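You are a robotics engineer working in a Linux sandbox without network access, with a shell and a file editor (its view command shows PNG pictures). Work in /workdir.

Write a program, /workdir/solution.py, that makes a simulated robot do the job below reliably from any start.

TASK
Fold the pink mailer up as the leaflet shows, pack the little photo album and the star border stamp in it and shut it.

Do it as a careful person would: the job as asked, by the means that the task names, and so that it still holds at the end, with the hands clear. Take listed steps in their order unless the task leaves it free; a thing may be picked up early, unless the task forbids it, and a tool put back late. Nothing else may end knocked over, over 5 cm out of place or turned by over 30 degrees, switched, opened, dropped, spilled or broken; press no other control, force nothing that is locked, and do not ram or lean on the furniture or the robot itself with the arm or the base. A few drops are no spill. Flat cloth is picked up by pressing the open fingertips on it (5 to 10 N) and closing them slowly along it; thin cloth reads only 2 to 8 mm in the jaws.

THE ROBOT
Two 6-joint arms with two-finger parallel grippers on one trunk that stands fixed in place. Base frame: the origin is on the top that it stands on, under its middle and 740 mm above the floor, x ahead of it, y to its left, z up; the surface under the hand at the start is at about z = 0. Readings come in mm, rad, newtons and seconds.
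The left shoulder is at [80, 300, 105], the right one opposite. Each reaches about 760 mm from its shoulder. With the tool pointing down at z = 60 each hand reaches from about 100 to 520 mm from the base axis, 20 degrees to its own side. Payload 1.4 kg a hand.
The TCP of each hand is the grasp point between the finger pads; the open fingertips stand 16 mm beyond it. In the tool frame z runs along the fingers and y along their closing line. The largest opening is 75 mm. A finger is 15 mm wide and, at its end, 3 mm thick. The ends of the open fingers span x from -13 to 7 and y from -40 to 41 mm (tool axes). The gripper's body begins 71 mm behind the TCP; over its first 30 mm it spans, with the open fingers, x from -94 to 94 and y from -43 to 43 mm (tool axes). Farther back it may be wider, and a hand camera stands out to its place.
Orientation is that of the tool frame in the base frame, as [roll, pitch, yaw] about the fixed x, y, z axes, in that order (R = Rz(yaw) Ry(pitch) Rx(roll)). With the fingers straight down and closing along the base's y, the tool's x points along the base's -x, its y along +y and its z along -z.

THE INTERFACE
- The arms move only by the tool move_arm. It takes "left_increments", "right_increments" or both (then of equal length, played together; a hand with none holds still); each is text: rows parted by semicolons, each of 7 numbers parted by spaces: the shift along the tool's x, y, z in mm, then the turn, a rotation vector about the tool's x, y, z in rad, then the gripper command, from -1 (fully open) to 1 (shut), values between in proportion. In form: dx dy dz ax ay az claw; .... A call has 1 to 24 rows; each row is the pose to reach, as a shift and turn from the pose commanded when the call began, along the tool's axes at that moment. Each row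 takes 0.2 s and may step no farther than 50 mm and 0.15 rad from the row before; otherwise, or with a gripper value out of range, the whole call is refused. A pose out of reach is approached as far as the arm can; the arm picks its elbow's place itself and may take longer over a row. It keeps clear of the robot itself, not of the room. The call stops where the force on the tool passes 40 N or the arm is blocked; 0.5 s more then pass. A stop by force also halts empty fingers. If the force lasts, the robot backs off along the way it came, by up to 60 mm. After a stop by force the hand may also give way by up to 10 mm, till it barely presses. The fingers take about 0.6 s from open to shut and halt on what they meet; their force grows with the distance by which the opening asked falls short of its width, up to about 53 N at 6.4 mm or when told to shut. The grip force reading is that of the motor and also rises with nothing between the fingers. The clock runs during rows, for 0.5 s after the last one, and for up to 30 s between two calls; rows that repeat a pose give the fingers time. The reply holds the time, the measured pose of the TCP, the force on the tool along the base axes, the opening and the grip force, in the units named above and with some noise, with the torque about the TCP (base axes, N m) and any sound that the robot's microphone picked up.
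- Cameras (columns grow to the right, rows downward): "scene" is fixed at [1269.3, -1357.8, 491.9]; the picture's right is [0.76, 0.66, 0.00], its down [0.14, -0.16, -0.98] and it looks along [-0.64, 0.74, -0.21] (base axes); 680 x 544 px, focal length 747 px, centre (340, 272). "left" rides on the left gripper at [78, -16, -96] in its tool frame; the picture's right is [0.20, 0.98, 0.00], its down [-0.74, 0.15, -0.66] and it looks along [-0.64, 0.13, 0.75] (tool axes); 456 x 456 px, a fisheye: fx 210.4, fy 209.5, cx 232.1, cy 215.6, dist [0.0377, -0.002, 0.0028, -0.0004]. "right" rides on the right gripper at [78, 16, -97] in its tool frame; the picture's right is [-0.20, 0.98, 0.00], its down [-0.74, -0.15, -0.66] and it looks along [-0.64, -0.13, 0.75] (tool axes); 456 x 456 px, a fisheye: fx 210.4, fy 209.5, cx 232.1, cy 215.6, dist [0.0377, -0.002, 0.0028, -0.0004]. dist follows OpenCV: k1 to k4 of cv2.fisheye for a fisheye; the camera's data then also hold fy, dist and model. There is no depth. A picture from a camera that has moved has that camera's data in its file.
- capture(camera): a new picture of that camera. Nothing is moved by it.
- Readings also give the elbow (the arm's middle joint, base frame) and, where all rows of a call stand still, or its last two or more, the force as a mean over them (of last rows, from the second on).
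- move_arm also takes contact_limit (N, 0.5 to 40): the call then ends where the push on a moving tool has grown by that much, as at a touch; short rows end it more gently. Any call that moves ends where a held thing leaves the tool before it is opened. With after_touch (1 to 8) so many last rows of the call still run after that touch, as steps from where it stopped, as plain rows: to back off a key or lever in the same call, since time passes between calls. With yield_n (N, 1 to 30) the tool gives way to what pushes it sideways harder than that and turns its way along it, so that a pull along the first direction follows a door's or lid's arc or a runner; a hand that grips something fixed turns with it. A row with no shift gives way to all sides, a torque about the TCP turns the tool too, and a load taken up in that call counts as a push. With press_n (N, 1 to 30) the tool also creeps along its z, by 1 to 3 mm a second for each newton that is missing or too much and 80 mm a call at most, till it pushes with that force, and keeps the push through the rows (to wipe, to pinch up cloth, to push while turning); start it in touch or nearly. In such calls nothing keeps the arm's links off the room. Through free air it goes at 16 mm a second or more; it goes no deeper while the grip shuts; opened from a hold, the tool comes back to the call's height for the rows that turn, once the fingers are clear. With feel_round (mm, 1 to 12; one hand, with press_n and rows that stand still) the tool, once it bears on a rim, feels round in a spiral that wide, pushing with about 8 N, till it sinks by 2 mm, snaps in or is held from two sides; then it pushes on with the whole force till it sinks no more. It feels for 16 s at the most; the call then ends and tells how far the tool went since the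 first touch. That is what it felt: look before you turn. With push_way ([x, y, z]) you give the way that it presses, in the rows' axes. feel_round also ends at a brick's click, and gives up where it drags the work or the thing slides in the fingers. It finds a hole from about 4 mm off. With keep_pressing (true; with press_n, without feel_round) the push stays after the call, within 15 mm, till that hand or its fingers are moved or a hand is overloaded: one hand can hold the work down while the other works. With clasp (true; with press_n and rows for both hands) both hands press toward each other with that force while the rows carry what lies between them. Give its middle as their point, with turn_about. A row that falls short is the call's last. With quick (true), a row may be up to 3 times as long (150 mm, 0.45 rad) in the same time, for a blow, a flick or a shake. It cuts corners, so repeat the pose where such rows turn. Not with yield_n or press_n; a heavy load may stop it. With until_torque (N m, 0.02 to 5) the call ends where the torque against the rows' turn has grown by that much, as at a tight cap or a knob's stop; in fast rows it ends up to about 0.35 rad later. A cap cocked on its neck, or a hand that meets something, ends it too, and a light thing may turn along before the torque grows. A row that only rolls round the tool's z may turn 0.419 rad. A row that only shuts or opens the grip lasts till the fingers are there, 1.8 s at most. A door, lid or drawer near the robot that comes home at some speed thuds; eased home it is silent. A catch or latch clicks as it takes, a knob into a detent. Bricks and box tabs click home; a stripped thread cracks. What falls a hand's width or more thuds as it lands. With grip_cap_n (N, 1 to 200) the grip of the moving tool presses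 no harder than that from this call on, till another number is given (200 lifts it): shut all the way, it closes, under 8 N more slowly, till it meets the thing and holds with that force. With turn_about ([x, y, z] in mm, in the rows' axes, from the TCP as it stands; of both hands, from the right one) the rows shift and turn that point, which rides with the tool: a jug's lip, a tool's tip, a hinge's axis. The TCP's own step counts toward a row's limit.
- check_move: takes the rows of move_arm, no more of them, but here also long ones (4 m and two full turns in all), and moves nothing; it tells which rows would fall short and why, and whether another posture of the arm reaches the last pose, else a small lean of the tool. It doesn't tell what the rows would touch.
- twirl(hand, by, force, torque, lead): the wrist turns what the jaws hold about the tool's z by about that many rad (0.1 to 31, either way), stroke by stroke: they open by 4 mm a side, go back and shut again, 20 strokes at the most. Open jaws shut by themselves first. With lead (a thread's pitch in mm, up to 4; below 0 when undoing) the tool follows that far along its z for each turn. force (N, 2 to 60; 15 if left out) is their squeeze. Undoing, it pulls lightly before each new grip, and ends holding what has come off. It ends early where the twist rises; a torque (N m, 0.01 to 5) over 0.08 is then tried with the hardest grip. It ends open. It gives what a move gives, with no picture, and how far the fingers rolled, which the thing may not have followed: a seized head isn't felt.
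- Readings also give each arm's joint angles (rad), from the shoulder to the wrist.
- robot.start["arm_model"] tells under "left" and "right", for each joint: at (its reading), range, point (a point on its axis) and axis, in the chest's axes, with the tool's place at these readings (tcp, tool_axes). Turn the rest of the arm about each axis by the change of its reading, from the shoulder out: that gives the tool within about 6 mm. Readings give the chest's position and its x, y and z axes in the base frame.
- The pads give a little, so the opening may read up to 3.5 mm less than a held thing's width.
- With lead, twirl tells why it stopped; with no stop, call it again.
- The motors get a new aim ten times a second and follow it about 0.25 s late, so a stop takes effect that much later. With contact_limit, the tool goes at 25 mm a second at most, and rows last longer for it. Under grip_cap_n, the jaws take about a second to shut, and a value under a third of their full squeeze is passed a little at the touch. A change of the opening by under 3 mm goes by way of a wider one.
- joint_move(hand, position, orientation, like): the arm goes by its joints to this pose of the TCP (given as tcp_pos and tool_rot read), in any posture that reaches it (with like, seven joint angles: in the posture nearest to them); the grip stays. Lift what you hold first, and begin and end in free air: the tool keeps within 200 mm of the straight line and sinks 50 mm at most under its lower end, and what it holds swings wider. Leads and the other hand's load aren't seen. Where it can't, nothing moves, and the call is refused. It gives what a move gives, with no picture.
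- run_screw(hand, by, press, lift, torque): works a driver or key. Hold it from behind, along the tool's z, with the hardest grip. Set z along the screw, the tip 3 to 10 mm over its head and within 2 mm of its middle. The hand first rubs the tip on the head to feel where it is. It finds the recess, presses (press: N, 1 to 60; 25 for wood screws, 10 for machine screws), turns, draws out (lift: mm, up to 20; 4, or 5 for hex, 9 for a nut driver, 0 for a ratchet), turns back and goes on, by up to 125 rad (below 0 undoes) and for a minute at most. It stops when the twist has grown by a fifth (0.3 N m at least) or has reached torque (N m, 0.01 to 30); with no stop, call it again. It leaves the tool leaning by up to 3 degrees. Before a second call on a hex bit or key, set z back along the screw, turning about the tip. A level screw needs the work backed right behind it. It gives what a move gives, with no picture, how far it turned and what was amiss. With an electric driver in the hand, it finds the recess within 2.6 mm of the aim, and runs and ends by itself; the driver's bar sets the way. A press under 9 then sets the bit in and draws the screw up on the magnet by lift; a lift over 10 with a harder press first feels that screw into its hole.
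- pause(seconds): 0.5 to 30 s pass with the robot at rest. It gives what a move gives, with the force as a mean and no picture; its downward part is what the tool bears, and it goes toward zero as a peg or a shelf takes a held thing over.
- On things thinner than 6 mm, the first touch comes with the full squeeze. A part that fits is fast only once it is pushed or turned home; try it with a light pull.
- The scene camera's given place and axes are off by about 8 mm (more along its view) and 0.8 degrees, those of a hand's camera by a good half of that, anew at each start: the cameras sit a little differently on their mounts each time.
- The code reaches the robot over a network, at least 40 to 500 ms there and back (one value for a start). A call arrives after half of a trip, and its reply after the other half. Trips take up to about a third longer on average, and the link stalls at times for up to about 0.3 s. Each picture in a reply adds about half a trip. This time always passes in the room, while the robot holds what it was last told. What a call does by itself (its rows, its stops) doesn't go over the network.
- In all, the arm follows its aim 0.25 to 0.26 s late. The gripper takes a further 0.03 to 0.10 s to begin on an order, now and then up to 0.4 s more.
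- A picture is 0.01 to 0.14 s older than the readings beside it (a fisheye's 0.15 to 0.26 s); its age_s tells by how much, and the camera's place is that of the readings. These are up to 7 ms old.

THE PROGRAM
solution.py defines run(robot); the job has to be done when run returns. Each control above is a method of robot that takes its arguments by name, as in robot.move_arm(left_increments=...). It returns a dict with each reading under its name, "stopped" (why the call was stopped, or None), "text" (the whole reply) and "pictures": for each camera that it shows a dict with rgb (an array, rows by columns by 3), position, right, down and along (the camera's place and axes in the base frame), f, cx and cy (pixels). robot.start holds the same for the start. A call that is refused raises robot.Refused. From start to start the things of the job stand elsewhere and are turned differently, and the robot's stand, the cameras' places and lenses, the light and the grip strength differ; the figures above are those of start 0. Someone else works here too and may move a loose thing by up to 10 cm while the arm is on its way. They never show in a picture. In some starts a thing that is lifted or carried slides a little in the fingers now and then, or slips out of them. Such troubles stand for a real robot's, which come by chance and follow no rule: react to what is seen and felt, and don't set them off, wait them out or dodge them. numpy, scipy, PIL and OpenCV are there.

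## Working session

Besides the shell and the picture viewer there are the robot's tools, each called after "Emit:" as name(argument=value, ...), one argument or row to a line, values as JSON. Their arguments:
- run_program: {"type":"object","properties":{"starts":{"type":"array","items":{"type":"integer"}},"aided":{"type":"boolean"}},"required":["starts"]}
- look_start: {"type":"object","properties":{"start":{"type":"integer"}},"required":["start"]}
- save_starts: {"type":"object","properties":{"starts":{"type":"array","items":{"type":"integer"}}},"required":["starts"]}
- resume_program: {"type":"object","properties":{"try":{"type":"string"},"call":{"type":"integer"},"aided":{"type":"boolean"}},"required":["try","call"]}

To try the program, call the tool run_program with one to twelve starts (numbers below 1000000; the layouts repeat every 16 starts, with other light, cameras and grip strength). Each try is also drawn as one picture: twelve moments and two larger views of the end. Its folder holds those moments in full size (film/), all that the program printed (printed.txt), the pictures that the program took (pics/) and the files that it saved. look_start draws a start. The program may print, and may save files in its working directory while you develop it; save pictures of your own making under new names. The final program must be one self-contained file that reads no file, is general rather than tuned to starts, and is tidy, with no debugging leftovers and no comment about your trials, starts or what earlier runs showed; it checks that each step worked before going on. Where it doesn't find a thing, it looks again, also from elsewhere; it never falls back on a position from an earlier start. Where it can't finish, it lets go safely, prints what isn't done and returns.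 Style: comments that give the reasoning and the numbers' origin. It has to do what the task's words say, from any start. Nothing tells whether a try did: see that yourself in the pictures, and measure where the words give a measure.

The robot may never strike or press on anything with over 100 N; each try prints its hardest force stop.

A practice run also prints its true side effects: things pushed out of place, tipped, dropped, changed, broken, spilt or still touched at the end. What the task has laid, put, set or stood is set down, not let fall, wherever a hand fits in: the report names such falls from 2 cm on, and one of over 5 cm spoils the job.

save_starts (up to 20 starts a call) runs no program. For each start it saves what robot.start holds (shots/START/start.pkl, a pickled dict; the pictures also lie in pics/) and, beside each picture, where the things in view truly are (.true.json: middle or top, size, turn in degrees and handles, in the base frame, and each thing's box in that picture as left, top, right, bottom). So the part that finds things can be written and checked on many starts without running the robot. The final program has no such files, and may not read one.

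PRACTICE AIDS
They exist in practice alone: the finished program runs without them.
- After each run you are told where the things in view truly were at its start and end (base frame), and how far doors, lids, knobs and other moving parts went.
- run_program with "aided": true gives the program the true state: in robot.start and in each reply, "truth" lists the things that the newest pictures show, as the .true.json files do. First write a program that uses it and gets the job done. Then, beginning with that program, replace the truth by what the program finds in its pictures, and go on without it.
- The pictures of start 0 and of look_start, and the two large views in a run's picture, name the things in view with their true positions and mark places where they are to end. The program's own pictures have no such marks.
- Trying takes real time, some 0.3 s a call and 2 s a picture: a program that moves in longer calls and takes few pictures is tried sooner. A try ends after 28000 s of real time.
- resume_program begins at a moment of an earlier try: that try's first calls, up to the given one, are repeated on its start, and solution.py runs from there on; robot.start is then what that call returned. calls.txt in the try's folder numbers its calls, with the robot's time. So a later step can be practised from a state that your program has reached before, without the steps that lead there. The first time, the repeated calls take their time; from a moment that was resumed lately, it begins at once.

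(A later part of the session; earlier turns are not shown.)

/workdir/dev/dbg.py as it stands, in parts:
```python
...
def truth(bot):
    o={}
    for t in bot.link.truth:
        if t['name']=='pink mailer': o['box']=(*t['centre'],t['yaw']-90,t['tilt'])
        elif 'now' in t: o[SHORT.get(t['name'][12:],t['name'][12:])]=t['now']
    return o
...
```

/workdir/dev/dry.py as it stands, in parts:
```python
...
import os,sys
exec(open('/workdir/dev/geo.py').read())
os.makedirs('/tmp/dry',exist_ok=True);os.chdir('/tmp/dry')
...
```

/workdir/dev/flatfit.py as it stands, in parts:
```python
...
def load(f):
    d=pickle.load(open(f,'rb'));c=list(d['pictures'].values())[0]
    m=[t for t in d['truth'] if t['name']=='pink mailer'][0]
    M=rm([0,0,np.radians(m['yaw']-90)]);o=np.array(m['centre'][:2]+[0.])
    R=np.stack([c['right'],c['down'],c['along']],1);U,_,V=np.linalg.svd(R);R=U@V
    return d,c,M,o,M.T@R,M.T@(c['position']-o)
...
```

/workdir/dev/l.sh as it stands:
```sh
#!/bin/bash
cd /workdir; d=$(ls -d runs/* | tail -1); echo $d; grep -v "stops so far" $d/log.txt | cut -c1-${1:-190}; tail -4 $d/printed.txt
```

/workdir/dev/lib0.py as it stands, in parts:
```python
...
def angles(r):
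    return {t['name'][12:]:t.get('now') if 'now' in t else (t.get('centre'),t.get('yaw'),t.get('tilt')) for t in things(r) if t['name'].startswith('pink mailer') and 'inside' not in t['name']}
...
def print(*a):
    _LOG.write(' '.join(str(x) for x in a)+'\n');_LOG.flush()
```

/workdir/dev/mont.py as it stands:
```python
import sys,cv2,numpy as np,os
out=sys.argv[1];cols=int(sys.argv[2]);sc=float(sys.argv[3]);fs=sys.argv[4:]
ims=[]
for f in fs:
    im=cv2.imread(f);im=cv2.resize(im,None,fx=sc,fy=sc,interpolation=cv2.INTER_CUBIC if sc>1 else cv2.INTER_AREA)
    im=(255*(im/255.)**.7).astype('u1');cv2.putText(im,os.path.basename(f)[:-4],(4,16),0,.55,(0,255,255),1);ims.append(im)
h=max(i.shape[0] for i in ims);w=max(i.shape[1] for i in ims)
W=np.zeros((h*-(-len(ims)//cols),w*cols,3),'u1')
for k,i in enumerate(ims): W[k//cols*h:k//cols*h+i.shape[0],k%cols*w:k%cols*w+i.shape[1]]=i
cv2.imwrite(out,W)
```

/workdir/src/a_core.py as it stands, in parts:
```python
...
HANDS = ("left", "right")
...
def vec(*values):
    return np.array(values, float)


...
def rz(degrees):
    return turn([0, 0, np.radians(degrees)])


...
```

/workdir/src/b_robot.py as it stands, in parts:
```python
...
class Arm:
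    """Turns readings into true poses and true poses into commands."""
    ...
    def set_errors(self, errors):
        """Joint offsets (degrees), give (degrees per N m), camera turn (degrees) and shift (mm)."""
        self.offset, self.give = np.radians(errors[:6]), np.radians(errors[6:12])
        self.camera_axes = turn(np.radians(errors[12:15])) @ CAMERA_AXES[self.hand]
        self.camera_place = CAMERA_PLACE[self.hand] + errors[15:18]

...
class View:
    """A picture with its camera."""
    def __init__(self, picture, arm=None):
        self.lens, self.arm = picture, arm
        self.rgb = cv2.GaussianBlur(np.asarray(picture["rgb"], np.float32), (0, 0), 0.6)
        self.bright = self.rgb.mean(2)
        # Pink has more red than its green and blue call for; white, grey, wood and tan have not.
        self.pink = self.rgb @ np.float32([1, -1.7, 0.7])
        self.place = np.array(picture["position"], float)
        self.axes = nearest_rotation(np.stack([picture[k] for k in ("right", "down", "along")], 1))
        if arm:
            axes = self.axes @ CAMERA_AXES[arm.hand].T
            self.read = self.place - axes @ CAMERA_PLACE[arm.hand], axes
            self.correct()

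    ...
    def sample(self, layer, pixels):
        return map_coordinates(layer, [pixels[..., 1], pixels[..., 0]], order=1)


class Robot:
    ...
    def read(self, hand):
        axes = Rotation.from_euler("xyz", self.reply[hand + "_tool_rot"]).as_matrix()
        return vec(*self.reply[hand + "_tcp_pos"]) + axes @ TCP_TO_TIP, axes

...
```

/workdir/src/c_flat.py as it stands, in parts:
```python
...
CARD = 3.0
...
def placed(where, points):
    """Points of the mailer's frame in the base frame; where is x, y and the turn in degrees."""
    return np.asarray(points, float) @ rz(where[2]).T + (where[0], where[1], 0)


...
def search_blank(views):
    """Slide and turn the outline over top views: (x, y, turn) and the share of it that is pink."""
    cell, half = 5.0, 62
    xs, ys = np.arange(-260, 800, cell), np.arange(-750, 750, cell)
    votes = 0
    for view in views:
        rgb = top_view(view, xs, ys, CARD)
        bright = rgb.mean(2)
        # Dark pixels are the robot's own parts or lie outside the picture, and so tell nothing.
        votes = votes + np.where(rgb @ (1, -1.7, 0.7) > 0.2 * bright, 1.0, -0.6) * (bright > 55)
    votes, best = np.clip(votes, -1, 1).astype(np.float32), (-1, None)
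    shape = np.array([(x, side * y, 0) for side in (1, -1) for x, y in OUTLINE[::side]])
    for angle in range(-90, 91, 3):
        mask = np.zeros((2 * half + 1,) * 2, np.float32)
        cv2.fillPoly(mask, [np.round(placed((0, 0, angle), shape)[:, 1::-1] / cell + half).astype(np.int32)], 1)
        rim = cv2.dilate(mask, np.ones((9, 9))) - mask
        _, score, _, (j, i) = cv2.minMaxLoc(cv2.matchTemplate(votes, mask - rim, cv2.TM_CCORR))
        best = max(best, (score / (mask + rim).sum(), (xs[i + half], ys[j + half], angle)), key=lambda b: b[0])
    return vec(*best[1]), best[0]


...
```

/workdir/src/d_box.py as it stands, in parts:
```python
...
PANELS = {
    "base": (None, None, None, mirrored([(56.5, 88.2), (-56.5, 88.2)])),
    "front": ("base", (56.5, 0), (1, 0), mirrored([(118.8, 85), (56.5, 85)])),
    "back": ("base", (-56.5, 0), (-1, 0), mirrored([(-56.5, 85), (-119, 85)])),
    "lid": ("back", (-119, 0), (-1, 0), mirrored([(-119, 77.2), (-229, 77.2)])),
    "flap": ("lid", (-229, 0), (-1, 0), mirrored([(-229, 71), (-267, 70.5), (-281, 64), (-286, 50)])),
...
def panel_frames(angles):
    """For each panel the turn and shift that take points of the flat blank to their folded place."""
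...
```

Emit:
resume_program(
  try="042_start11",
  call=354,
  aided=true,
)

```text
start 11: the program ran to its end; ended at 569 s after 30 calls; force stops 0; side effects: swap box left roll is still touched; picture: runs/043_start11/film.png
truly, at the start (base frame, mm): pink mailer middle [224.0, -24.0, 2.0], turned 68.0 degrees; little photo album middle [201.0, -413.0, 10.0], turned 134.0 degrees; pink mailer inside top [220.0, -22.0, 3.0], turned 68.0 degrees; star border stamp middle [283.0, 299.0, 11.0], turned 151.0 degrees; pink mailer right inner wall middle [295.0, 151.0, 2.0], turned to 0.0 degrees (shut 90.0, open 0.0); pink mailer right wall top middle [282.0, 120.0, 2.0], turned to 0.0 degrees (shut 90.0, open 0.0); pink mailer right outer wall middle [269.0, 87.0, 2.0], turned to -0.0 degrees (shut 90.0, open 0.0); pink mailer right front ear middle [345.0, 45.0, 2.0], turned to -0.0 degrees (shut 90.0, open 0.0); pink mailer right back ear middle [185.0, 111.0, 2.0], turned to 0.0 degrees (shut 90.0, open 0.0); pink mailer left inner wall middle [152.0, -199.0, 2.0], turned to 0.0 degrees (shut 90.0, open 0.0); pink mailer left wall top middle [165.0, -167.0, 2.0], turned to 0.0 degrees (shut 90.0, open 0.0); pink mailer left front ear middle [262.0, -158.0, 2.0], turned to -0.0 degrees (shut 90.0, open 0.0); pink mailer right lid wing middle [100.0, 135.0, 2.0], turned to 0.0 degrees (shut 90.0, open 0.0); pink mailer left outer wall middle [178.0, -135.0, 2.0], turned to -0.0 degrees (shut 90.0, open 0.0); pink mailer front wall middle [305.0, -57.0, 2.0], turned to 0.0 degrees (shut 90.0, open 0.0); pink mailer back wall middle [142.0, 10.0, 2.0], turned to -0.0 degrees (shut 90.0, open 0.0)
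truly, at the end (base frame, mm): pink mailer middle [257.0, -2.0, 2.0], turned 104.0 degrees; star border stamp middle [270.0, 256.0, 20.0], turned 159.0 degrees; pink mailer left wall top middle [277.0, -84.0, 65.0], turned to 81.4 degrees (shut 90.0, open 0.0); pink mailer left lid wing middle [268.0, -75.0, 39.0], turned to 97.2 degrees (shut 90.0, open 0.0); pink mailer left inner wall middle [276.0, -80.0, 35.0], turned to 97.9 degrees (shut 90.0, open 0.0); pink mailer left outer wall middle [278.0, -87.0, 33.0], turned to 90.0 degrees (shut 90.0, open 0.0); pink mailer left front ear middle [311.0, -76.0, 34.0], turned to 89.6 degrees (shut 90.0, open 0.0); pink mailer left back ear middle [244.0, -92.0, 33.0], turned to 89.6 degrees (shut 90.0, open 0.0); pink mailer lid middle [251.0, -3.0, 62.0], turned to 96.0 degrees (shut 90.0, open 0.0); pink mailer tuck flap middle [307.0, 11.0, 32.0], turned to 82.9 degrees (shut 90.0, open 0.0); pink mailer front wall middle [315.0, 13.0, 33.0], turned to 83.6 degrees (shut 90.0, open 0.0); pink mailer right wall top middle [237.0, 81.0, 65.0], turned to 87.4 degrees (shut 90.0, open 0.0); pink mailer back wall middle [200.0, -15.0, 33.0], turned to 86.3 degrees (shut 90.0, open 0.0); pink mailer right lid wing middle [233.0, 70.0, 39.0], turned to 93.8 degrees (shut 90.0, open 0.0); pink mailer right front ear middle [271.0, 89.0, 34.0], turned to 89.5 degrees (shut 90.0, open 0.0); pink mailer right inner wall middle [238.0, 78.0, 34.0], turned to 92.0 degrees (shut 90.0, open 0.0)
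truly, parts that move: pink mailer right inner wall turns from 90 (shut) to 0 (open) degrees: 0 at the start, 0 to 92 on the way, 92 at the end; pink mailer right wall top turns from 90 (shut) to 0 (open) degrees: 0 at the start, 0 to 87.4 on the way, 87.4 at the end; pink mailer right outer wall turns from 90 (shut) to 0 (open) degrees: -0 at the start, -0 to 89.5 on the way, 89.5 at the end; pink mailer right front ear turns from 90 (shut) to 0 (open) degrees: -0 at the start, -0 to 89.5 on the way, 89.5 at the end; pink mailer right back ear turns from 90 (shut) to 0 (open) degrees: 0 at the start, 0 to 89.5 on the way, 89.5 at the end; pink mailer left inner wall turns from 90 (shut) to 0 (open) degrees: 0 at the start, 0 to 98.1 on the way, 97.9 at the end; pink mailer left wall top turns from 90 (shut) to 0 (open) degrees: 0 at the start, 0 to 81.4 on the way, 81.4 at the end; pink mailer left front ear turns from 90 (shut) to 0 (open) degrees: -0 at the start, -0 to 89.8 on the way, 89.6 at the end
```

```bash
cd /workdir && dev/l.sh 170 | sed -E 's/ (fe|be|out|in|top)[+-]=[0-9]+//g'
```

```text
runs/043_start11
== s_close
[357] on B=86 F=84 L=2 box=257,-2,2,14,0 f=40 w+=94 w-=97
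[360] 115 B=86 F=84 L=15 box=257,-2,2,14,0 f=92 w+=94 w-=97
     l [-34.4  -9.  162.6] err [ 9.4 -3.2 10.4] rot [-1.4 -3.4  1.2] F [0.9 2.4 4.2] gap 45.5
[363] L20 B=86 F=84 L=35 box=257,-2,2,14,0 f=95 w+=94 w-=97
     l [ -4.2  -9.  144. ] err [ 8.2 -3.3  6.3] rot [-1.2 -2.6  0.9] F [0.7 2.9 3. ] gap 45.4
[366] L40 B=86 F=84 L=52 box=257,-2,2,14,0 f=93 w+=94 w-=97
     l [ 19.2 -10.  121. ] err [ 9.  -4.3  2.9] rot [-1.5 -2.4  0.5] F [0.5 1.  2.6] gap 45.3
[369] L57 F=84 L=66 box=257,-2,2,14,0 f=94 w+=94 w-=97
     l [31.3 -9.9 97.1] err [ 8.3 -4.2  0.7] rot [-1.  -2.2  0.1] F [0.2 0.7 1.3] gap 44.4
[372] in F=84 L=74 box=257,-2,2,14,0 f=93 w+=94 w-=97
     l [ 34.4 -10.1  88.1] err [-0.6 -4.4  4.4] rot [-1.5  0.9 -0.1] F [-1.5  0.5  0.9] gap 37.3
[375] 90 F=84 L=93 box=257,-2,2,14,0 f=85 w+=94 w-=97
     l [46.1 -8.2 75.4] err [-4.2 -2.2  2.3] rot [-0.6  1.3 -0.2] F [-0.1 -0.4  2.7] gap 39.5
[378] home F=84 L=96 box=257,-2,2,14,0 f=83 w+=94 w-=97
     l [47.  -5.8 69.7] err [  2.9 -11.    8.1] rot [-2.9 -0.2 -0.2] F [-0.5 -1.1  6.6] gap 39.1
[381] free B=86 F=84 L=96 box=257,-2,2,14,0 f=83 w+=94 w-=97
[384] later B=86 F=84 L=96 box=257,-2,2,14,0 f=83 w+=94 w-=97
MARK close 384
```

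```bash
cd /workdir && python3 dev/mont.py m.png 3 0.9 runs/043*/v359* runs/043*/v368*png runs/043*/v383*png runs/043*/v360*png runs/043*/v369*png runs/043*/v384*png 2>/dev/null || python3 dev/mont.py m.png 3 0.9 runs/043*/v359*png runs/043*/v368*png runs/043*/v383*png runs/043*/v360*png runs/043*/v369*png runs/043*/v384*png
```

```text
(no output)
```

View /workdir/m.png

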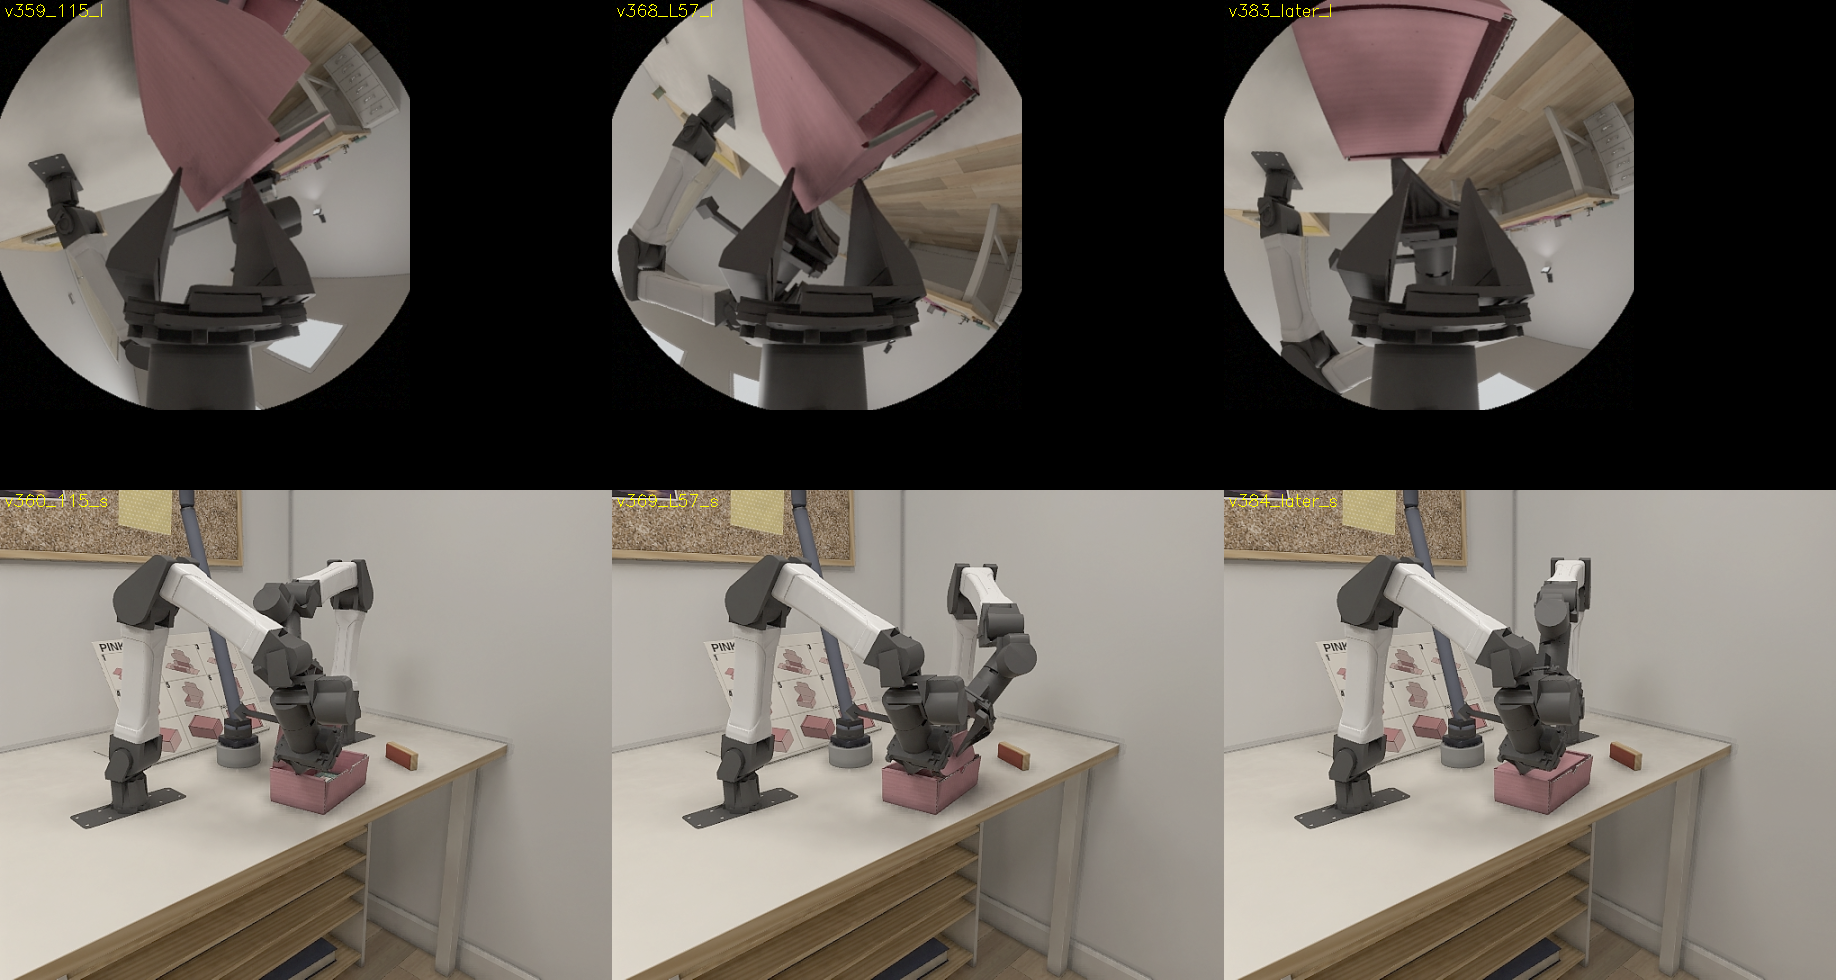

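```bash
cd /workdir && cat > src/f_fit.py <<'E'


def panel_sides(name):
    """A panel's corners, and the direction and outward normal of the side that each one begins."""
    corners = np.array([(x, y, CARD / 2) for x, y in PANELS[name][3]])
    sides = np.roll(corners, -1, 0) - corners
    outward = unit(np.cross(sides, (0, 0, 1)))
    return corners, sides, outward * np.sign(dot(outward, corners - corners.mean(0)))[:, None]


def unit(vectors):
    return vectors / (np.linalg.norm(vectors, axis=-1, keepdims=True) + 1e-9)


def dot(a, b):
    return (a * b).sum(-1)


SIDES = {name: panel_sides(name) for name in PANELS}


def on_panel(name, points):
    corners, _, outward = SIDES[name]
    return (points @ outward.T < dot(corners, outward)).all(-1)


def border_samples():
    """Points every 4 mm round each panel: its number, the point, the way out, and whether the card is cut there."""
    samples = [(number, corner + part * side, out) for number, name in enumerate(PANELS)
               for corner, side, out in zip(*SIDES[name])
               for part in np.arange(3, np.linalg.norm(side) - 2, 4) / np.linalg.norm(side)]
    panel, points, outward = map(np.array, zip(*samples))
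    cut = ~np.any([on_panel(name, points + outward) for name in PANELS], 0)
    x, y = abs(points[:, :2].T)
    on_notch, on_tab = (points[:, 0] > 118) & (y < 13), (y > 219) & (18 < x) & (x < 43)
    # A crease's outer side bulges by about 1 mm beyond the crease line.
    return [column[~on_notch & ~on_tab] for column in (panel, points + outward * ~cut[:, None], outward, cut)]


BORDER_PANEL, BORDER_POINTS, BORDER_OUTWARD, BORDER_CUT = border_samples()


def first_hits(frames, eye, points):
    """How far along each ray from the eye, with 1 at its point, it first meets a panel."""
    nearest = np.full(len(points), np.inf)
    for name, (axes, origin) in frames.items():
        start, rays = (eye - origin) @ axes, (points - eye) @ axes
        parts = (CARD / 2 - start[2]) / (rays[:, 2] + 1e-9)
        hit = (parts > 0) & on_panel(name, start + parts[:, None] * rays)
        nearest[hit] = np.minimum(nearest, parts)[hit]
    return nearest


class Borders:
    """The points of the folded mailer where, seen from one camera, a pink face must end."""

    def __init__(self, view, where, angles, panels=PANELS):
        self.view, frames = view, panel_frames(angles)
        eye = rz(-where[2]) @ (view.place - (where[0], where[1], 0))
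        wanted = np.array([name in panels for name in PANELS])[BORDER_PANEL]
        self.panel, self.flat = BORDER_PANEL[wanted], BORDER_POINTS[wanted]
        axes = np.array([axes for axes, _ in frames.values()])[self.panel]
        normals, outward = axes[..., 2], dot(axes, BORDER_OUTWARD[wanted, None])
        self.flat[:, 2] += CARD / 2 * np.sign(dot(normals, eye - self.points(frames)))
        points = self.points(frames)
        distance, back = np.linalg.norm(eye - points, axis=1), unit(eye - points)
        across = unit(np.cross(np.cross(normals, outward), back))
        across *= np.sign(dot(across, outward))[:, None]
        # Pink ends where the card's brown edge shows, or where no other panel lies behind.
        ends = (BORDER_CUT[wanted] & (dot(outward, back) > 0.3)) | np.isinf(first_hits(frames, eye, points + 3 * across))
        free = (1 - first_hits(frames, eye, points - 2 * across)) * distance < 9
        pixels = view.pixels(placed(where, points))
        shown = (pixels > 6).all(1) & (pixels < np.array(view.pink.shape[::-1]) - 7).all(1)
        keep = ends & free & shown & (abs(dot(normals, back)) > 0.1) & (distance > 45)
        self.panel, self.flat, self.across = self.panel[keep], self.flat[keep], across[keep]
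        self.pixels = pixels[keep]
        self.ways = unit(view.pixels(placed(where, points[keep] + self.across)) - self.pixels)

    def points(self, frames):
        axes, origins = (np.array(part)[self.panel] for part in zip(*frames.values()))
        return dot(axes, self.flat[:, None]) + origins

    def edges(self, pixels, reach):
        """The sharpest end of pink within reach of each pixel, and how much of the pink is lost there."""
        steps = np.arange(-reach - 1.5, reach + 1.51, 0.5)
        pink = self.view.sample(self.view.pink, pixels[:, None] + steps[:, None] * self.ways[:, None])
        drop = pink[:, :-6] - pink[:, 6:]
        weights = np.maximum(drop * (1 - 0.3 * (steps[3:-3] / reach) ** 2), 1e-3) ** 8
        weights *= abs(np.arange(weights.shape[1]) - weights.argmax(1)[:, None]) <= 2
        k, i = np.arange(len(pixels)), weights.argmax(1)
        offset = weights @ steps[3:-3] / weights.sum(1)
        return pixels + offset[:, None] * self.ways, drop[k, i] / (np.maximum(pink[k, i], 0) + 12)

    def support(self, pixels=None):
        """For each point 1 where the picture bears it out, -1 where it doesn't, 0 behind a dark finger."""
        pixels = self.pixels if pixels is None else pixels
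        inside = self.view.sample(self.view.votes, pixels - 3 * self.ways)
        sharp = np.clip(8 * (self.edges(pixels, 1.5)[1] - 0.25), -1, 1)
        return np.where(inside > 0, inside * sharp, inside)


def carried_by(names):
    """The panels that move with these."""
    moved = set(names)
    for name, (parent, *_) in PANELS.items():
        if parent in moved:
            moved.add(name)
    return moved


def search_place(views, where, angles, panels, span):
    """The place within span mm, and a third as many degrees, with pink inside the borders and none outside."""
    shifts = np.linspace(-span, span, 13)
    shifts = np.stack(np.meshgrid(shifts, shifts, [0]), -1).reshape(-1, 1, 3)
    turns = where[2] + np.linspace(-span, span, 9) / 3
    scores = np.zeros((len(turns), len(shifts)))
    for view in views:
        borders = Borders(view, where, angles, panels)
        points, across = borders.points(panel_frames(angles)), borders.across
        for i, angle in enumerate(turns):
            for offset in span * vec(-0.2, -0.1, 0.1, 0.2):
                pixels = view.pixels(placed((*where[:2], angle), points + offset * across) + shifts)
                scores[i] -= np.sign(offset) * view.sample(view.votes, pixels).sum(1)
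    i, j = np.unravel_index(scores.argmax(), scores.shape)
    return vec(*(where[:2] + shifts[j, 0, :2]), turns[i])


def search_angle(views, where, angles, name, low, high, panels):
    def score(angle):
        return sum(Borders(view, where, {**angles, name: angle}, panels).support().clip(-0.5).sum() for view in views)
    step = 1 if "lid" in carried_by([name]) else 2
    return float(max(np.arange(low, high + step, step), key=score))


def refine(views, where, angles, loose, panels, reaches):
    """Fit the place and the loose angles to the edges; also the share of the borders that is borne out."""
    start = np.r_[where, [angles.get(name, 0) for name in loose], np.zeros(6 * len(views))]
    # What is known beforehand, in mm and degrees for one pixel of misfit.
    spread = np.r_[10, 10, 5, [3] * len(loose), np.tile([0.06, 0.06, 0.06, 0.25, 0.25, 0.2], len(views))]

    def unpack(x):
        return x[:3], {**angles, **dict(zip(loose, x[3:]))}

    def project(x):
        frames = panel_frames(unpack(x)[1])
        return [b.view.pixels(placed(x, b.points(frames)), shift)
                for b, shift in zip(borders, x[3 + len(loose):].reshape(-1, 6))]

    def misfit(x):
        errors = np.concatenate([dot(pixels - found, b.ways)[lost > 0.25]
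                                 for b, pixels, (found, lost) in zip(borders, project(x), edges)])
        scale = reach / 4
        return np.r_[np.sign(errors) * scale * np.sqrt(np.log1p((errors / scale) ** 2)), (x - start) / spread]

    x = start
    for reach in reaches:
        borders = [Borders(view, *unpack(x), panels) for view in views]
        edges = [b.edges(pixels, reach) for b, pixels in zip(borders, project(x))]
        x = least_squares(misfit, x, max_nfev=6).x
    support = np.concatenate([b.support(pixels) for b, pixels in zip(borders, project(x))])
    return (*unpack(x), support, np.concatenate([b.panel for b in borders]))


def fit_mailer(views, where, angles, unknown, span):
    """The mailer's place and angles; unknown gives the range for those angles that have to be searched."""
    panels = set(PANELS) - carried_by(unknown)
    loose = [name for name in PANELS if name in unknown or name in ("front", "back") and angles.get(name)]
    while span > 15:
        where, span = search_place(views, where, angles, panels, span), span / 2.5
    where, angles, *_ = refine(views, where, angles, [name for name in loose if name in panels], panels, (8, 4))
    left = list(unknown)
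    while left:
        name = left.pop(0)
        angles[name] = search_angle(views, where, angles, name, *unknown[name], carried_by([name]) - carried_by(left))
    return refine(views, where, angles, loose, PANELS, (5, 3))
E
python3 - <<'E'
s=open('/workdir/src/b_robot.py').read()
s=s.replace("""        self.place = np.array(picture["position"], float)
""","""        # Dark pixels are the robot's own parts or lie outside the picture, and so tell nothing.
        lit = self.bright > 0.42 * np.percentile(self.bright, 95)
        self.votes = np.where(self.pink > 0.2 * self.bright + 3, 1.0, -1.0 * lit)
        self.place = np.array(picture["position"], float)
""")
open('/workdir/src/b_robot.py','w').write(s)
E
cat > dev/data.py <<'E'
exec(open('/workdir/dev/geo.py').read())
import time,os
NAMES={'front wall':'front','back wall':'back','lid':'lid','tuck flap':'flap'}
for _s,_t in(('right',1),('left',-1)):
    for _n,_k in(('inner wall','inner'),('wall top','top'),('outer wall','outer'),('front ear','front ear'),('back ear','back ear'),('lid wing','wing')): NAMES[_s+' '+_n]=(_k,_t)
def old_data():
    """Pictures of start 11 with accumulated truth."""
    st=pickle.load(open(glob.glob('/workdir/runs/040*/mark_seat2.pkl')[0],'rb'));arms={h:Arm(h) for h in HANDS}
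    for i,h in enumerate(HANDS): arms[h].set_errors(st['calx'][18*i:18*i+18])
    ang={};D=[]
    for r in(23,24,27,34,35,39,40,42,43):
        G=[]
        for f in sorted(glob.glob('/workdir/runs/%03d*/v*.png'%r)):
            b=os.path.basename(f);n=int(b[1:4]);tag=b[5:-6];d=pickle.load(open(f[:-len(b)]+b[:4]+'.pkl','rb'))
            if not G or G[-1]['tag']!=tag or n!=G[-1]['n']+1: G.append(dict(tag=tag,views=[],run=r))
            g=G[-1];g['n']=n
            for t in d[1]:
                if t['name']=='pink mailer': g['where']=vec(*t['centre'][:2],t['yaw']-90);g['tilt']=t['tilt']
                elif 'now' in t: ang[NAMES[t['name'][12:]]]=t['now']
            g['ang']=dict(ang)
            if b[-5]!='s': g['views'].append(View({**d[0],'rgb':cv2.imread(f)[...,::-1]},arms['left' if b[-5]=='l' else 'right']))
        D+=[g for g in G if g['views'] and 'where' in g and g['tilt']<1]
    return D
def draw(v,where,ang,text=''):
    im=np.ascontiguousarray(v.lens['rgb'][...,::-1]).copy();b=Borders(v,where,ang)
    for p,s in zip(b.pixels,b.support()): cv2.circle(im,tuple(np.round(p*16).astype(int)),16,(0,255,0) if s>.3 else (0,0,255) if s<-.3 else (255,255,0),-1,cv2.LINE_AA,4)
    cv2.putText(im,text,(3,14),0,.45,(0,255,255));return im
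def sheet(T,cols=4,f='/workdir/m.png'):
    T=T+[T[0]*0]*(-len(T)%cols);cv2.imwrite(f,np.vstack([np.hstack(T[i:i+cols]) for i in range(0,len(T),cols)]))
E
cat > /tmp/t.py <<'E'
exec(open('/workdir/dev/data.py').read())
D=old_data();print(len(D),[(g['n'],g['tag']) for g in D])
T=[draw(v,g['where'],g['ang'],'%d %s %s'%(g['n'],g['tag'],v.arm.hand)) for g in D if g['n'] in(75,129,128,154,153,198,283,315,316,383,384) for v in g['views']]
sheet(T[:12])
E
python3 /tmp/t.py
```

```text
109 [(53, 'look'), (57, 'rolled'), (60, 'look'), (64, 'rolled'), (67, 'look'), (71, 'rolled'), (75, 'look'), (78, 'gripped'), (110, 'down'), (113, 'carried'), (78, 'gripped'), (108, 'pressed'), (112, 'fe'), (116, 'fe_free'), (119, 'be90'), (122, 'be'), (127, 'be_free'), (110, 'let_go'), (114, '135'), (117, '150'), (120, '155'), (123, '157'), (129, 'free'), (133, 'gripped'), (135, 'pressed'), (139, 'fe'), (143, 'fe_free'), (146, 'be90'), (149, 'be'), (154, 'be_free'), (156, 'Bup'), (163, 'down'), (167, 'up'), (170, '45'), (173, '90'), (176, '120'), (179, '150'), (156, 'Bup'), (163, 'down'), (167, 'up'), (170, '45'), (173, '90'), (176, '120'), (179, '150'), (182, '180'), (186, 'pinch'), (189, 'open'), (170, '135'), (173, '28'), (176, 'pinch'), (178, 'roll'), (181, 'open'), (183, 'again'), (188, 'open'), (192, 'seat'), (195, 'seat'), (198, 'free'), (200, 'let_go'), (200, 'let_go'), (204, 'held'), (206, 'pressed'), (209, 'fe'), (213, 'fe_free'), (216, 'be90'), (219, 'be'), (224, 'be_free'), (232, 'down'), (236, 'up'), (240, 'up'), (243, '105'), (246, 'let_go'), (249, '135'), (252, '28'), (260, 'open'), (264, 'seat'), (267, 'seat'), (270, 'free'), (280, 'above'), (283, 'packed'), (290, 'above'), (293, 'packed'), (296, 'held'), (299, 'behind'), (302, 'w35'), (305, 'w95'), (308, 'w170'), (312, 'free'),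 (316, 'let_go'), (319, 'held'), (322, 'behind'), (325, 'w35'), (328, 'w95'), (331, 'w170'), (335, 'free'), (339, 'let_go'), (342, 'held'), (345, 'carried'), (350, 'turned'), (354, 'free'), (357, 'on'), (360, '115'), (363, 'L20'), (366, 'L40'), (369, 'L57'), (372, 'in'), (375, '90'), (378, 'home'), (381, 'free'), (384, 'later')]
```

View /workdir/m.png

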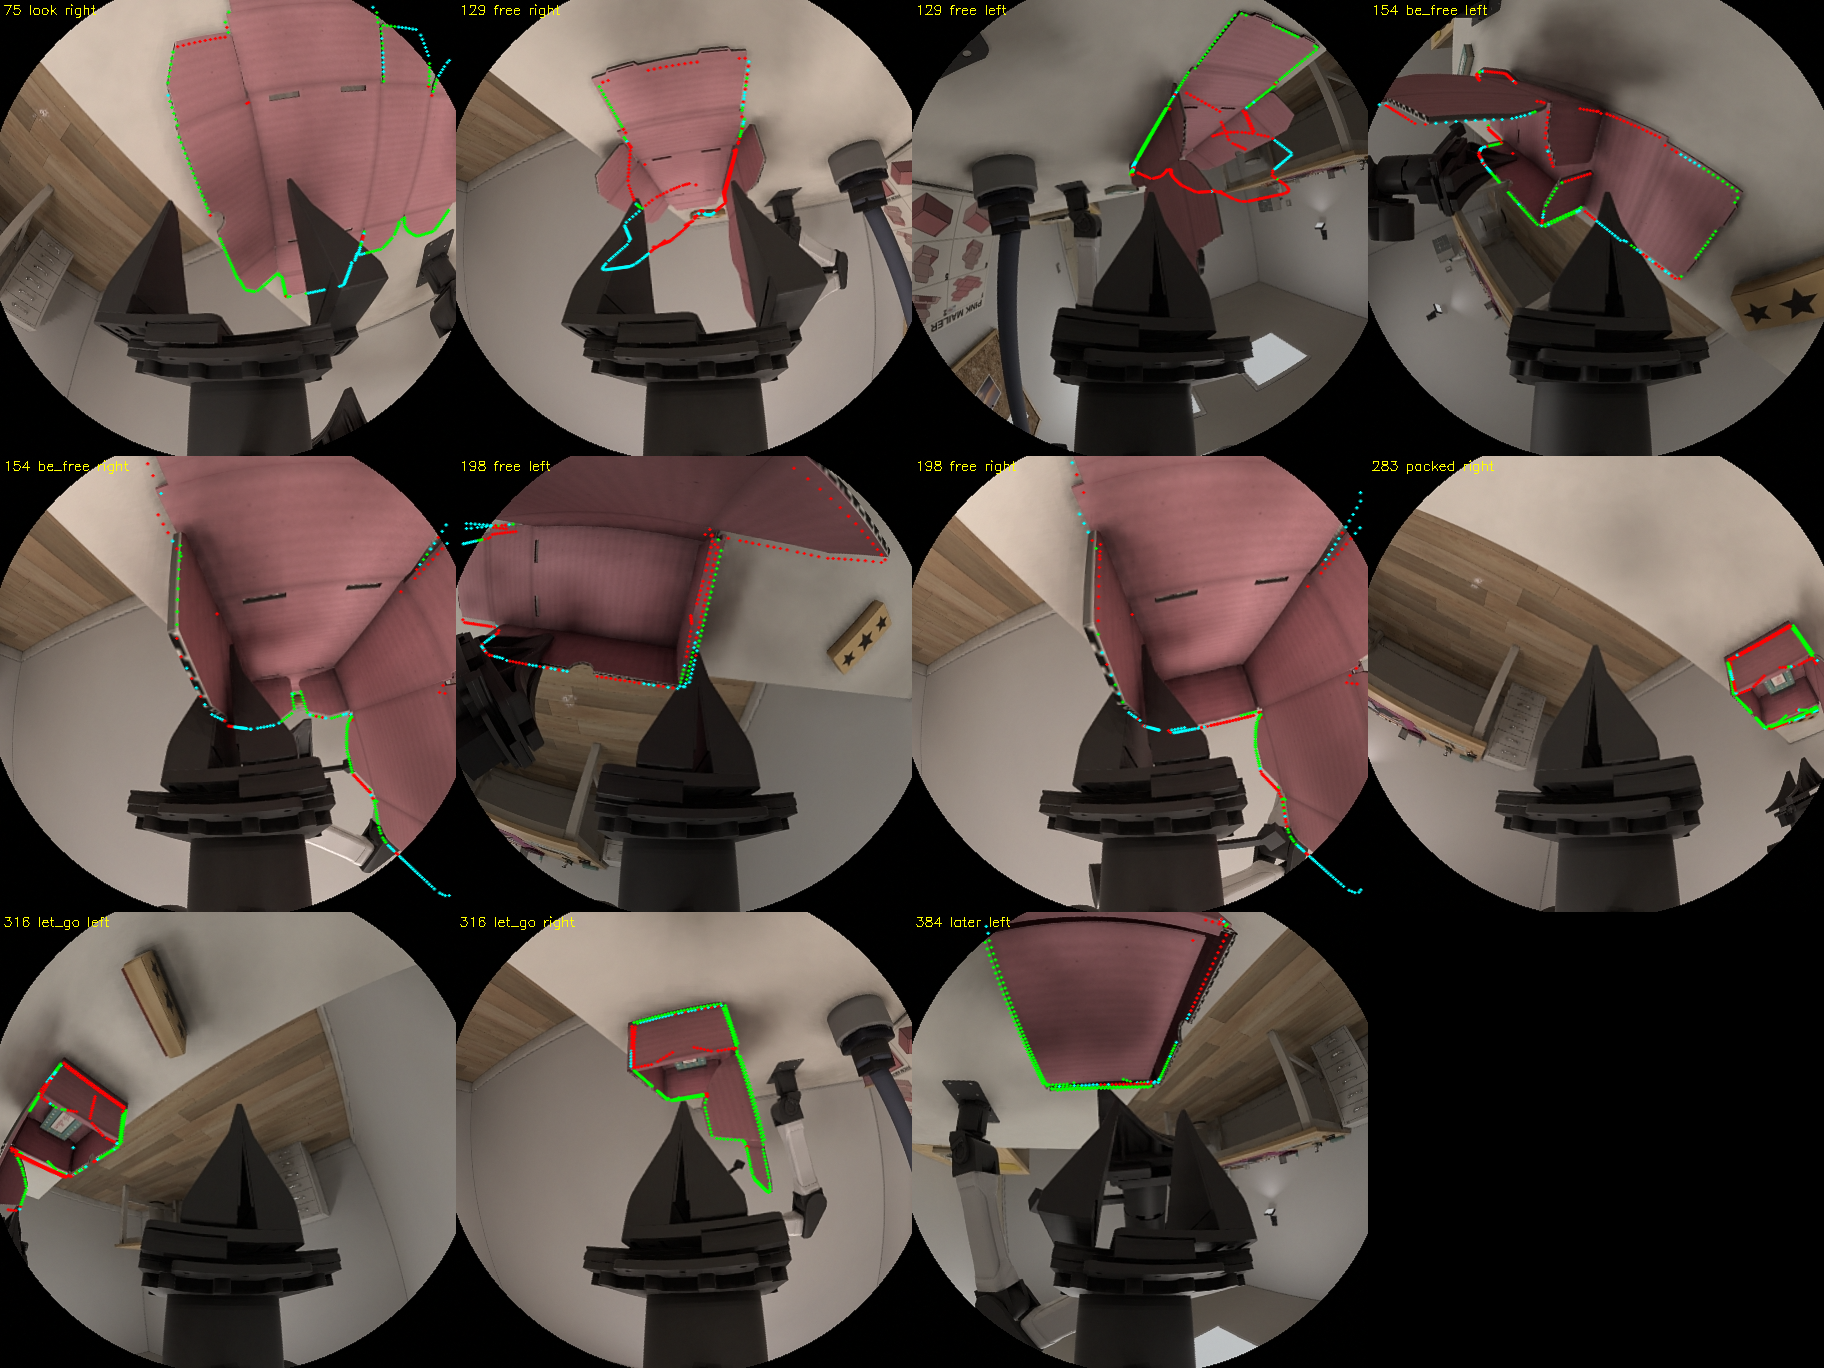

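```bash
cd /workdir && python3 - <<'E'
s=open('/workdir/src/f_fit.py').read()
s=s.replace("free = (1 - first_hits(frames, eye, points - 2 * across)) * distance < 9","free = first_hits(frames, eye, points - 3 * outward) > 1")
open('/workdir/src/f_fit.py','w').write(s)
s=open('/workdir/dev/data.py').read()
s=s.replace("for r in(23,24,27,34,35,39,40,42,43):","for r,last in((23,75),(24,78),(27,106),(34,154),(35,167),(39,198),(40,270),(42,354),(43,999)):")
s=s.replace("            if not G or G[-1]","            if n>last: continue\n            if not G or G[-1]")
open('/workdir/dev/data.py','w').write(s)
E
cat > /tmp/t.py <<'E'
exec(open('/workdir/dev/data.py').read())
D=old_data();rng=np.random.default_rng(0)
U={53:{'front':(0,70)},60:{'front':(0,70)},67:{'front':(0,70)},75:{'front':(0,70)},78:{},103:{'back':(30,100)},106:{'back':(30,100)},105:{'back':(30,100)},129:{'front':(30,100),'back':(30,100)},133:{},143:{('front ear',1):(-20,120)},154:{('back ear',1):(-20,120)},163:{},198:{},200:{},213:{('front ear',-1):(-20,120)},224:{('back ear',-1):(-20,120)},270:{},280:{},296:{},312:{('wing',-1):(-10,130)},316:{('wing',-1):(-10,130)},335:{('wing',1):(-10,130)},339:{('wing',1):(-10,130)},354:{'flap':(-10,90)},360:{'lid':(0,40),'flap':(60,130)},366:{'lid':(30,70),'flap':(60,130)},384:{'lid':(40,100)}}
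for g in D:
  if g['n'] in U:
    for vs in [[v] for v in g['views']]+[g['views']]*(len(g['views'])>1):
        u=U[g['n']];a={k:(np.mean(u[k]) if k in u else x+rng.normal()*1.5*(x>5)) for k,x in g['ang'].items()};t=time.time()
        w,a,s,p=fit_mailer(vs,g['where']+rng.uniform(-1,1,3)*(12,12,4),a,u,24)
        print(g['n'],g['tag'],''.join(v.arm.hand[0] for v in vs),w-g['where'],*['%s %.0f%+.1f'%(nm(k),g['ang'][k],a[k]-g['ang'][k]) for k in {*u,'front','back'}],'n %d +%.2f -%.2f %.1fs'%(len(s),(s>.3).mean(),(s<-.3).mean(),time.time()-t))
E
python3 /tmp/t.py
```

```text
53 look r [-1.5 -2.2 -0.4] back -0+0.0 front 0-1.0 n 270 +0.73 -0.01 0.2s
60 look r [-2.8 -2.3 -0.4] back -0+0.0 front 5-1.5 n 268 +0.73 -0.03 0.2s
67 look r [-1.9 -1.8 -0.1] back -0+0.0 front 10-1.1 n 267 +0.72 -0.02 0.2s
75 look r [-2.  -2.1 -0.4] back -0+0.0 front 37-1.0 n 260 +0.70 -0.02 0.2s
78 gripped r [ -1.7 -12.3  -0.9] back 0+0.0 front 85+0.0 n 213 +0.70 -0.17 0.2s
129 free r [ 3.6 -6.1 -0.5] back 146-59.4 front 84-37.0 n 403 +0.78 -0.01 0.3s
129 free l [2.2 0.5 0.1] back 146-58.3 front 84-40.2 n 413 +0.69 -0.06 0.3s
129 free rl [ 2.6 -2.3 -0.2] back 146-59.0 front 84-39.6 n 817 +0.73 -0.04 0.7s
133 gripped r [ 2.4 -0.3  0.2] back 83-1.3 front 88+2.8 n 240 +0.76 -0.06 0.2s
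143 fe_free l [-2.2  1.3 -1.1] back 83-0.2 front 89+0.4 fear+ 86+14.1 n 399 +0.87 -0.03 0.3s
143 fe_free r [ -2.2 -10.9  -2.1] back 83-1.0 front 89-1.1 fear+ 86-3.6 n 225 +0.70 -0.11 0.3s
143 fe_free lr [-0.9  0.4 -0.7] back 83-0.7 front 89+0.1 fear+ 86+17.6 n 650 +0.80 -0.07 0.6s
154 be_free l [-4.6  0.3 -0.8] back 82-0.0 bear+ 86-85.8 front 90-0.1 n 275 +0.69 -0.19 0.3s
154 be_free r [ 1.5 -0.7  0. ] back 82-1.4 bear+ 86-29.3 front 90+4.0 n 202 +0.64 -0.10 0.3s
154 be_free lr [-3.1  0.2 -0.6] back 82-0.6 bear+ 86-21.7 front 90-0.4 n 474 +0.66 -0.17 0.5s
163 down r [ 2.1 -0.3  0.9] back 86-0.9 front 87+4.3 n 200 +0.59 -0.12 0.2s
163 down l [-8.   2.3 -0.4] back 86-0.0 front 87+2.6 n 241 +0.79 -0.13 0.2s
163 down rl [-8.5 -1.  -0.7] back 86+1.3 front 87-0.6 n 389 +0.68 -0.19 0.4s
198 free l [-5.1 -0.3 -0.7] back 86+0.3 front 87-0.3 n 194 +0.64 -0.10 0.2s
198 free r [ 0.3 -6.5 -0.6] back 86-1.3 front 87+1.4 n 185 +0.59 -0.14 0.2s
198 free lr [1.5 1.2 0.8] back 86-1.4 front 87+4.3 n 390 +0.49 -0.24 0.3s
200 let_go l [-4.8 -0.7 -0.6] back 86+0.4 front 84-0.4 n 196 +0.78 -0.06 0.2s
213 fe_free r [ 3.5 -4.3 -0.8] back 86-1.1 fear- 86-0.7 front 84-0.0 n 339 +0.80 -0.02 0.3s
213 fe_free l [-0.3  7.1 -1. ] back 86-1.5 fear- 86-7.2 front 84+2.6 n 170 +0.48 -0.33 0.2s
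213 fe_free rl [ 2.1 -4.2 -0.6] back 86-1.0 fear- 86+5.7 front 84+4.3 n 495 +0.67 -0.10 0.5s
224 be_free r [-1.6 -5.2 -0.7] back 86-0.6 front 84-1.1 bear- 83-84.2 n 254 +0.71 -0.14 0.3s
224 be_free l [-3.1 -0.2 -1. ] back 86-0.1 front 84+1.7 bear- 83+3.2 n 106 +0.74 -0.15 0.2s
224 be_free rl [-1.9 -3.1 -0.9] back 86-0.3 front 84+1.8 bear- 83-84.3 n 353 +0.69 -0.15 0.5s
270 free r [-5.1 -1.4  0.2] back 86+1.2 front 84-0.5 n 162 +0.72 -0.17 0.2s
270 free l [-3.2  1.5 -0.4] back 86-0.1 front 84+0.6 n 221 +0.72 -0.24 0.2s
270 free rl [-3.1 -0.3  0.3] back 86+0.4 front 84+0.9 n 339 +0.76 -0.16 0.4s
280 above r [ 0.1 -1.8  0.3] back 86-0.1 front 84+1.3 n 184 +0.42 -0.04 0.2s
296 held l [ 5.  -1.2 -0.1] back 86-0.3 front 84+0.3 n 142 +0.80 -0.04 0.2s
296 held r [ -1.3 -11.7   0.1] back 86+0.2 front 84+1.4 n 173 +0.72 -0.24 0.2s
296 held lr [ -0.  -10.   -0.3] back 86-1.3 front 84+0.4 n 318 +0.57 -0.40 0.3s
312 free r [ 3.7 -3.1  0.3] back 86-0.8 wing- 97-12.1 front 84-0.4 n 260 +0.90 -0.07 0.3s
316 let_go l [-3.8  8.4 -0.8] back 86+2.4 wing- 97+13.5 front 84+0.6 n 211 +0.90 -0.05 0.2s
316 let_go r [ 4.1 -2.9 -0. ] back 86-0.8 wing- 97-10.5 front 84-0.2 n 253 +0.94 -0.02 0.3s
316 let_go lr [0.2 2.8 0.8] back 86-0.1 wing- 97-7.7 front 84-0.5 n 443 +0.87 -0.08 0.5s
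335 free l [-4.3  5.8 -2.9] wing+ 94-18.4 back 86+0.2 front 84+2.6 n 224 +0.84 -0.07 0.3s
339 let_go r [  1.2 -12.3  -1.1] wing+ 94+10.2 back 86+0.5 front 84+1.7 n 150 +0.92 -0.05 0.2s
339 let_go l [-3.4  4.6 -1.9] wing+ 94-15.0 back 86+0.2 front 84+2.5 n 231 +0.85 -0.10 0.3s
339 let_go rl [ -2.3 -11.6  -0.1] wing+ 94-13.7 back 86-0.6 front 84+1.2 n 424 +0.65 -0.31 0.5s
354 free r [-1.1 -4.9 -0.1] back 86-2.3 flap 40-50.1 front 84+3.1 n 131 +0.68 -0.17 0.2s
354 free l [ 0.8 -0.2 -1.1] back 86+0.1 flap 40-0.6 front 84-0.2 n 283 +0.91 -0.06 0.3s
354 free rl [ 0.7 -2.4 -1.1] back 86-0.1 flap 40+0.4 front 84-0.2 n 361 +0.79 -0.12 0.4s
360 115 l [-3.5 21.  -0.9] lid 15-10.9 back 86-1.0 flap 92+5.1 front 84-0.3 n 63 +0.33 -0.44 0.2s
366 L40 l [ 2.2 -0.7 -2. ] lid 52+1.3 back 86-0.8 flap 93+22.2 front 84+3.6 n 145 +0.92 -0.05 0.2s
384 later l [ 4.9  0.2 -3.6] lid 96-7.9 back 86+0.3 front 84+5.6 n 135 +0.59 -0.33 0.2s
```

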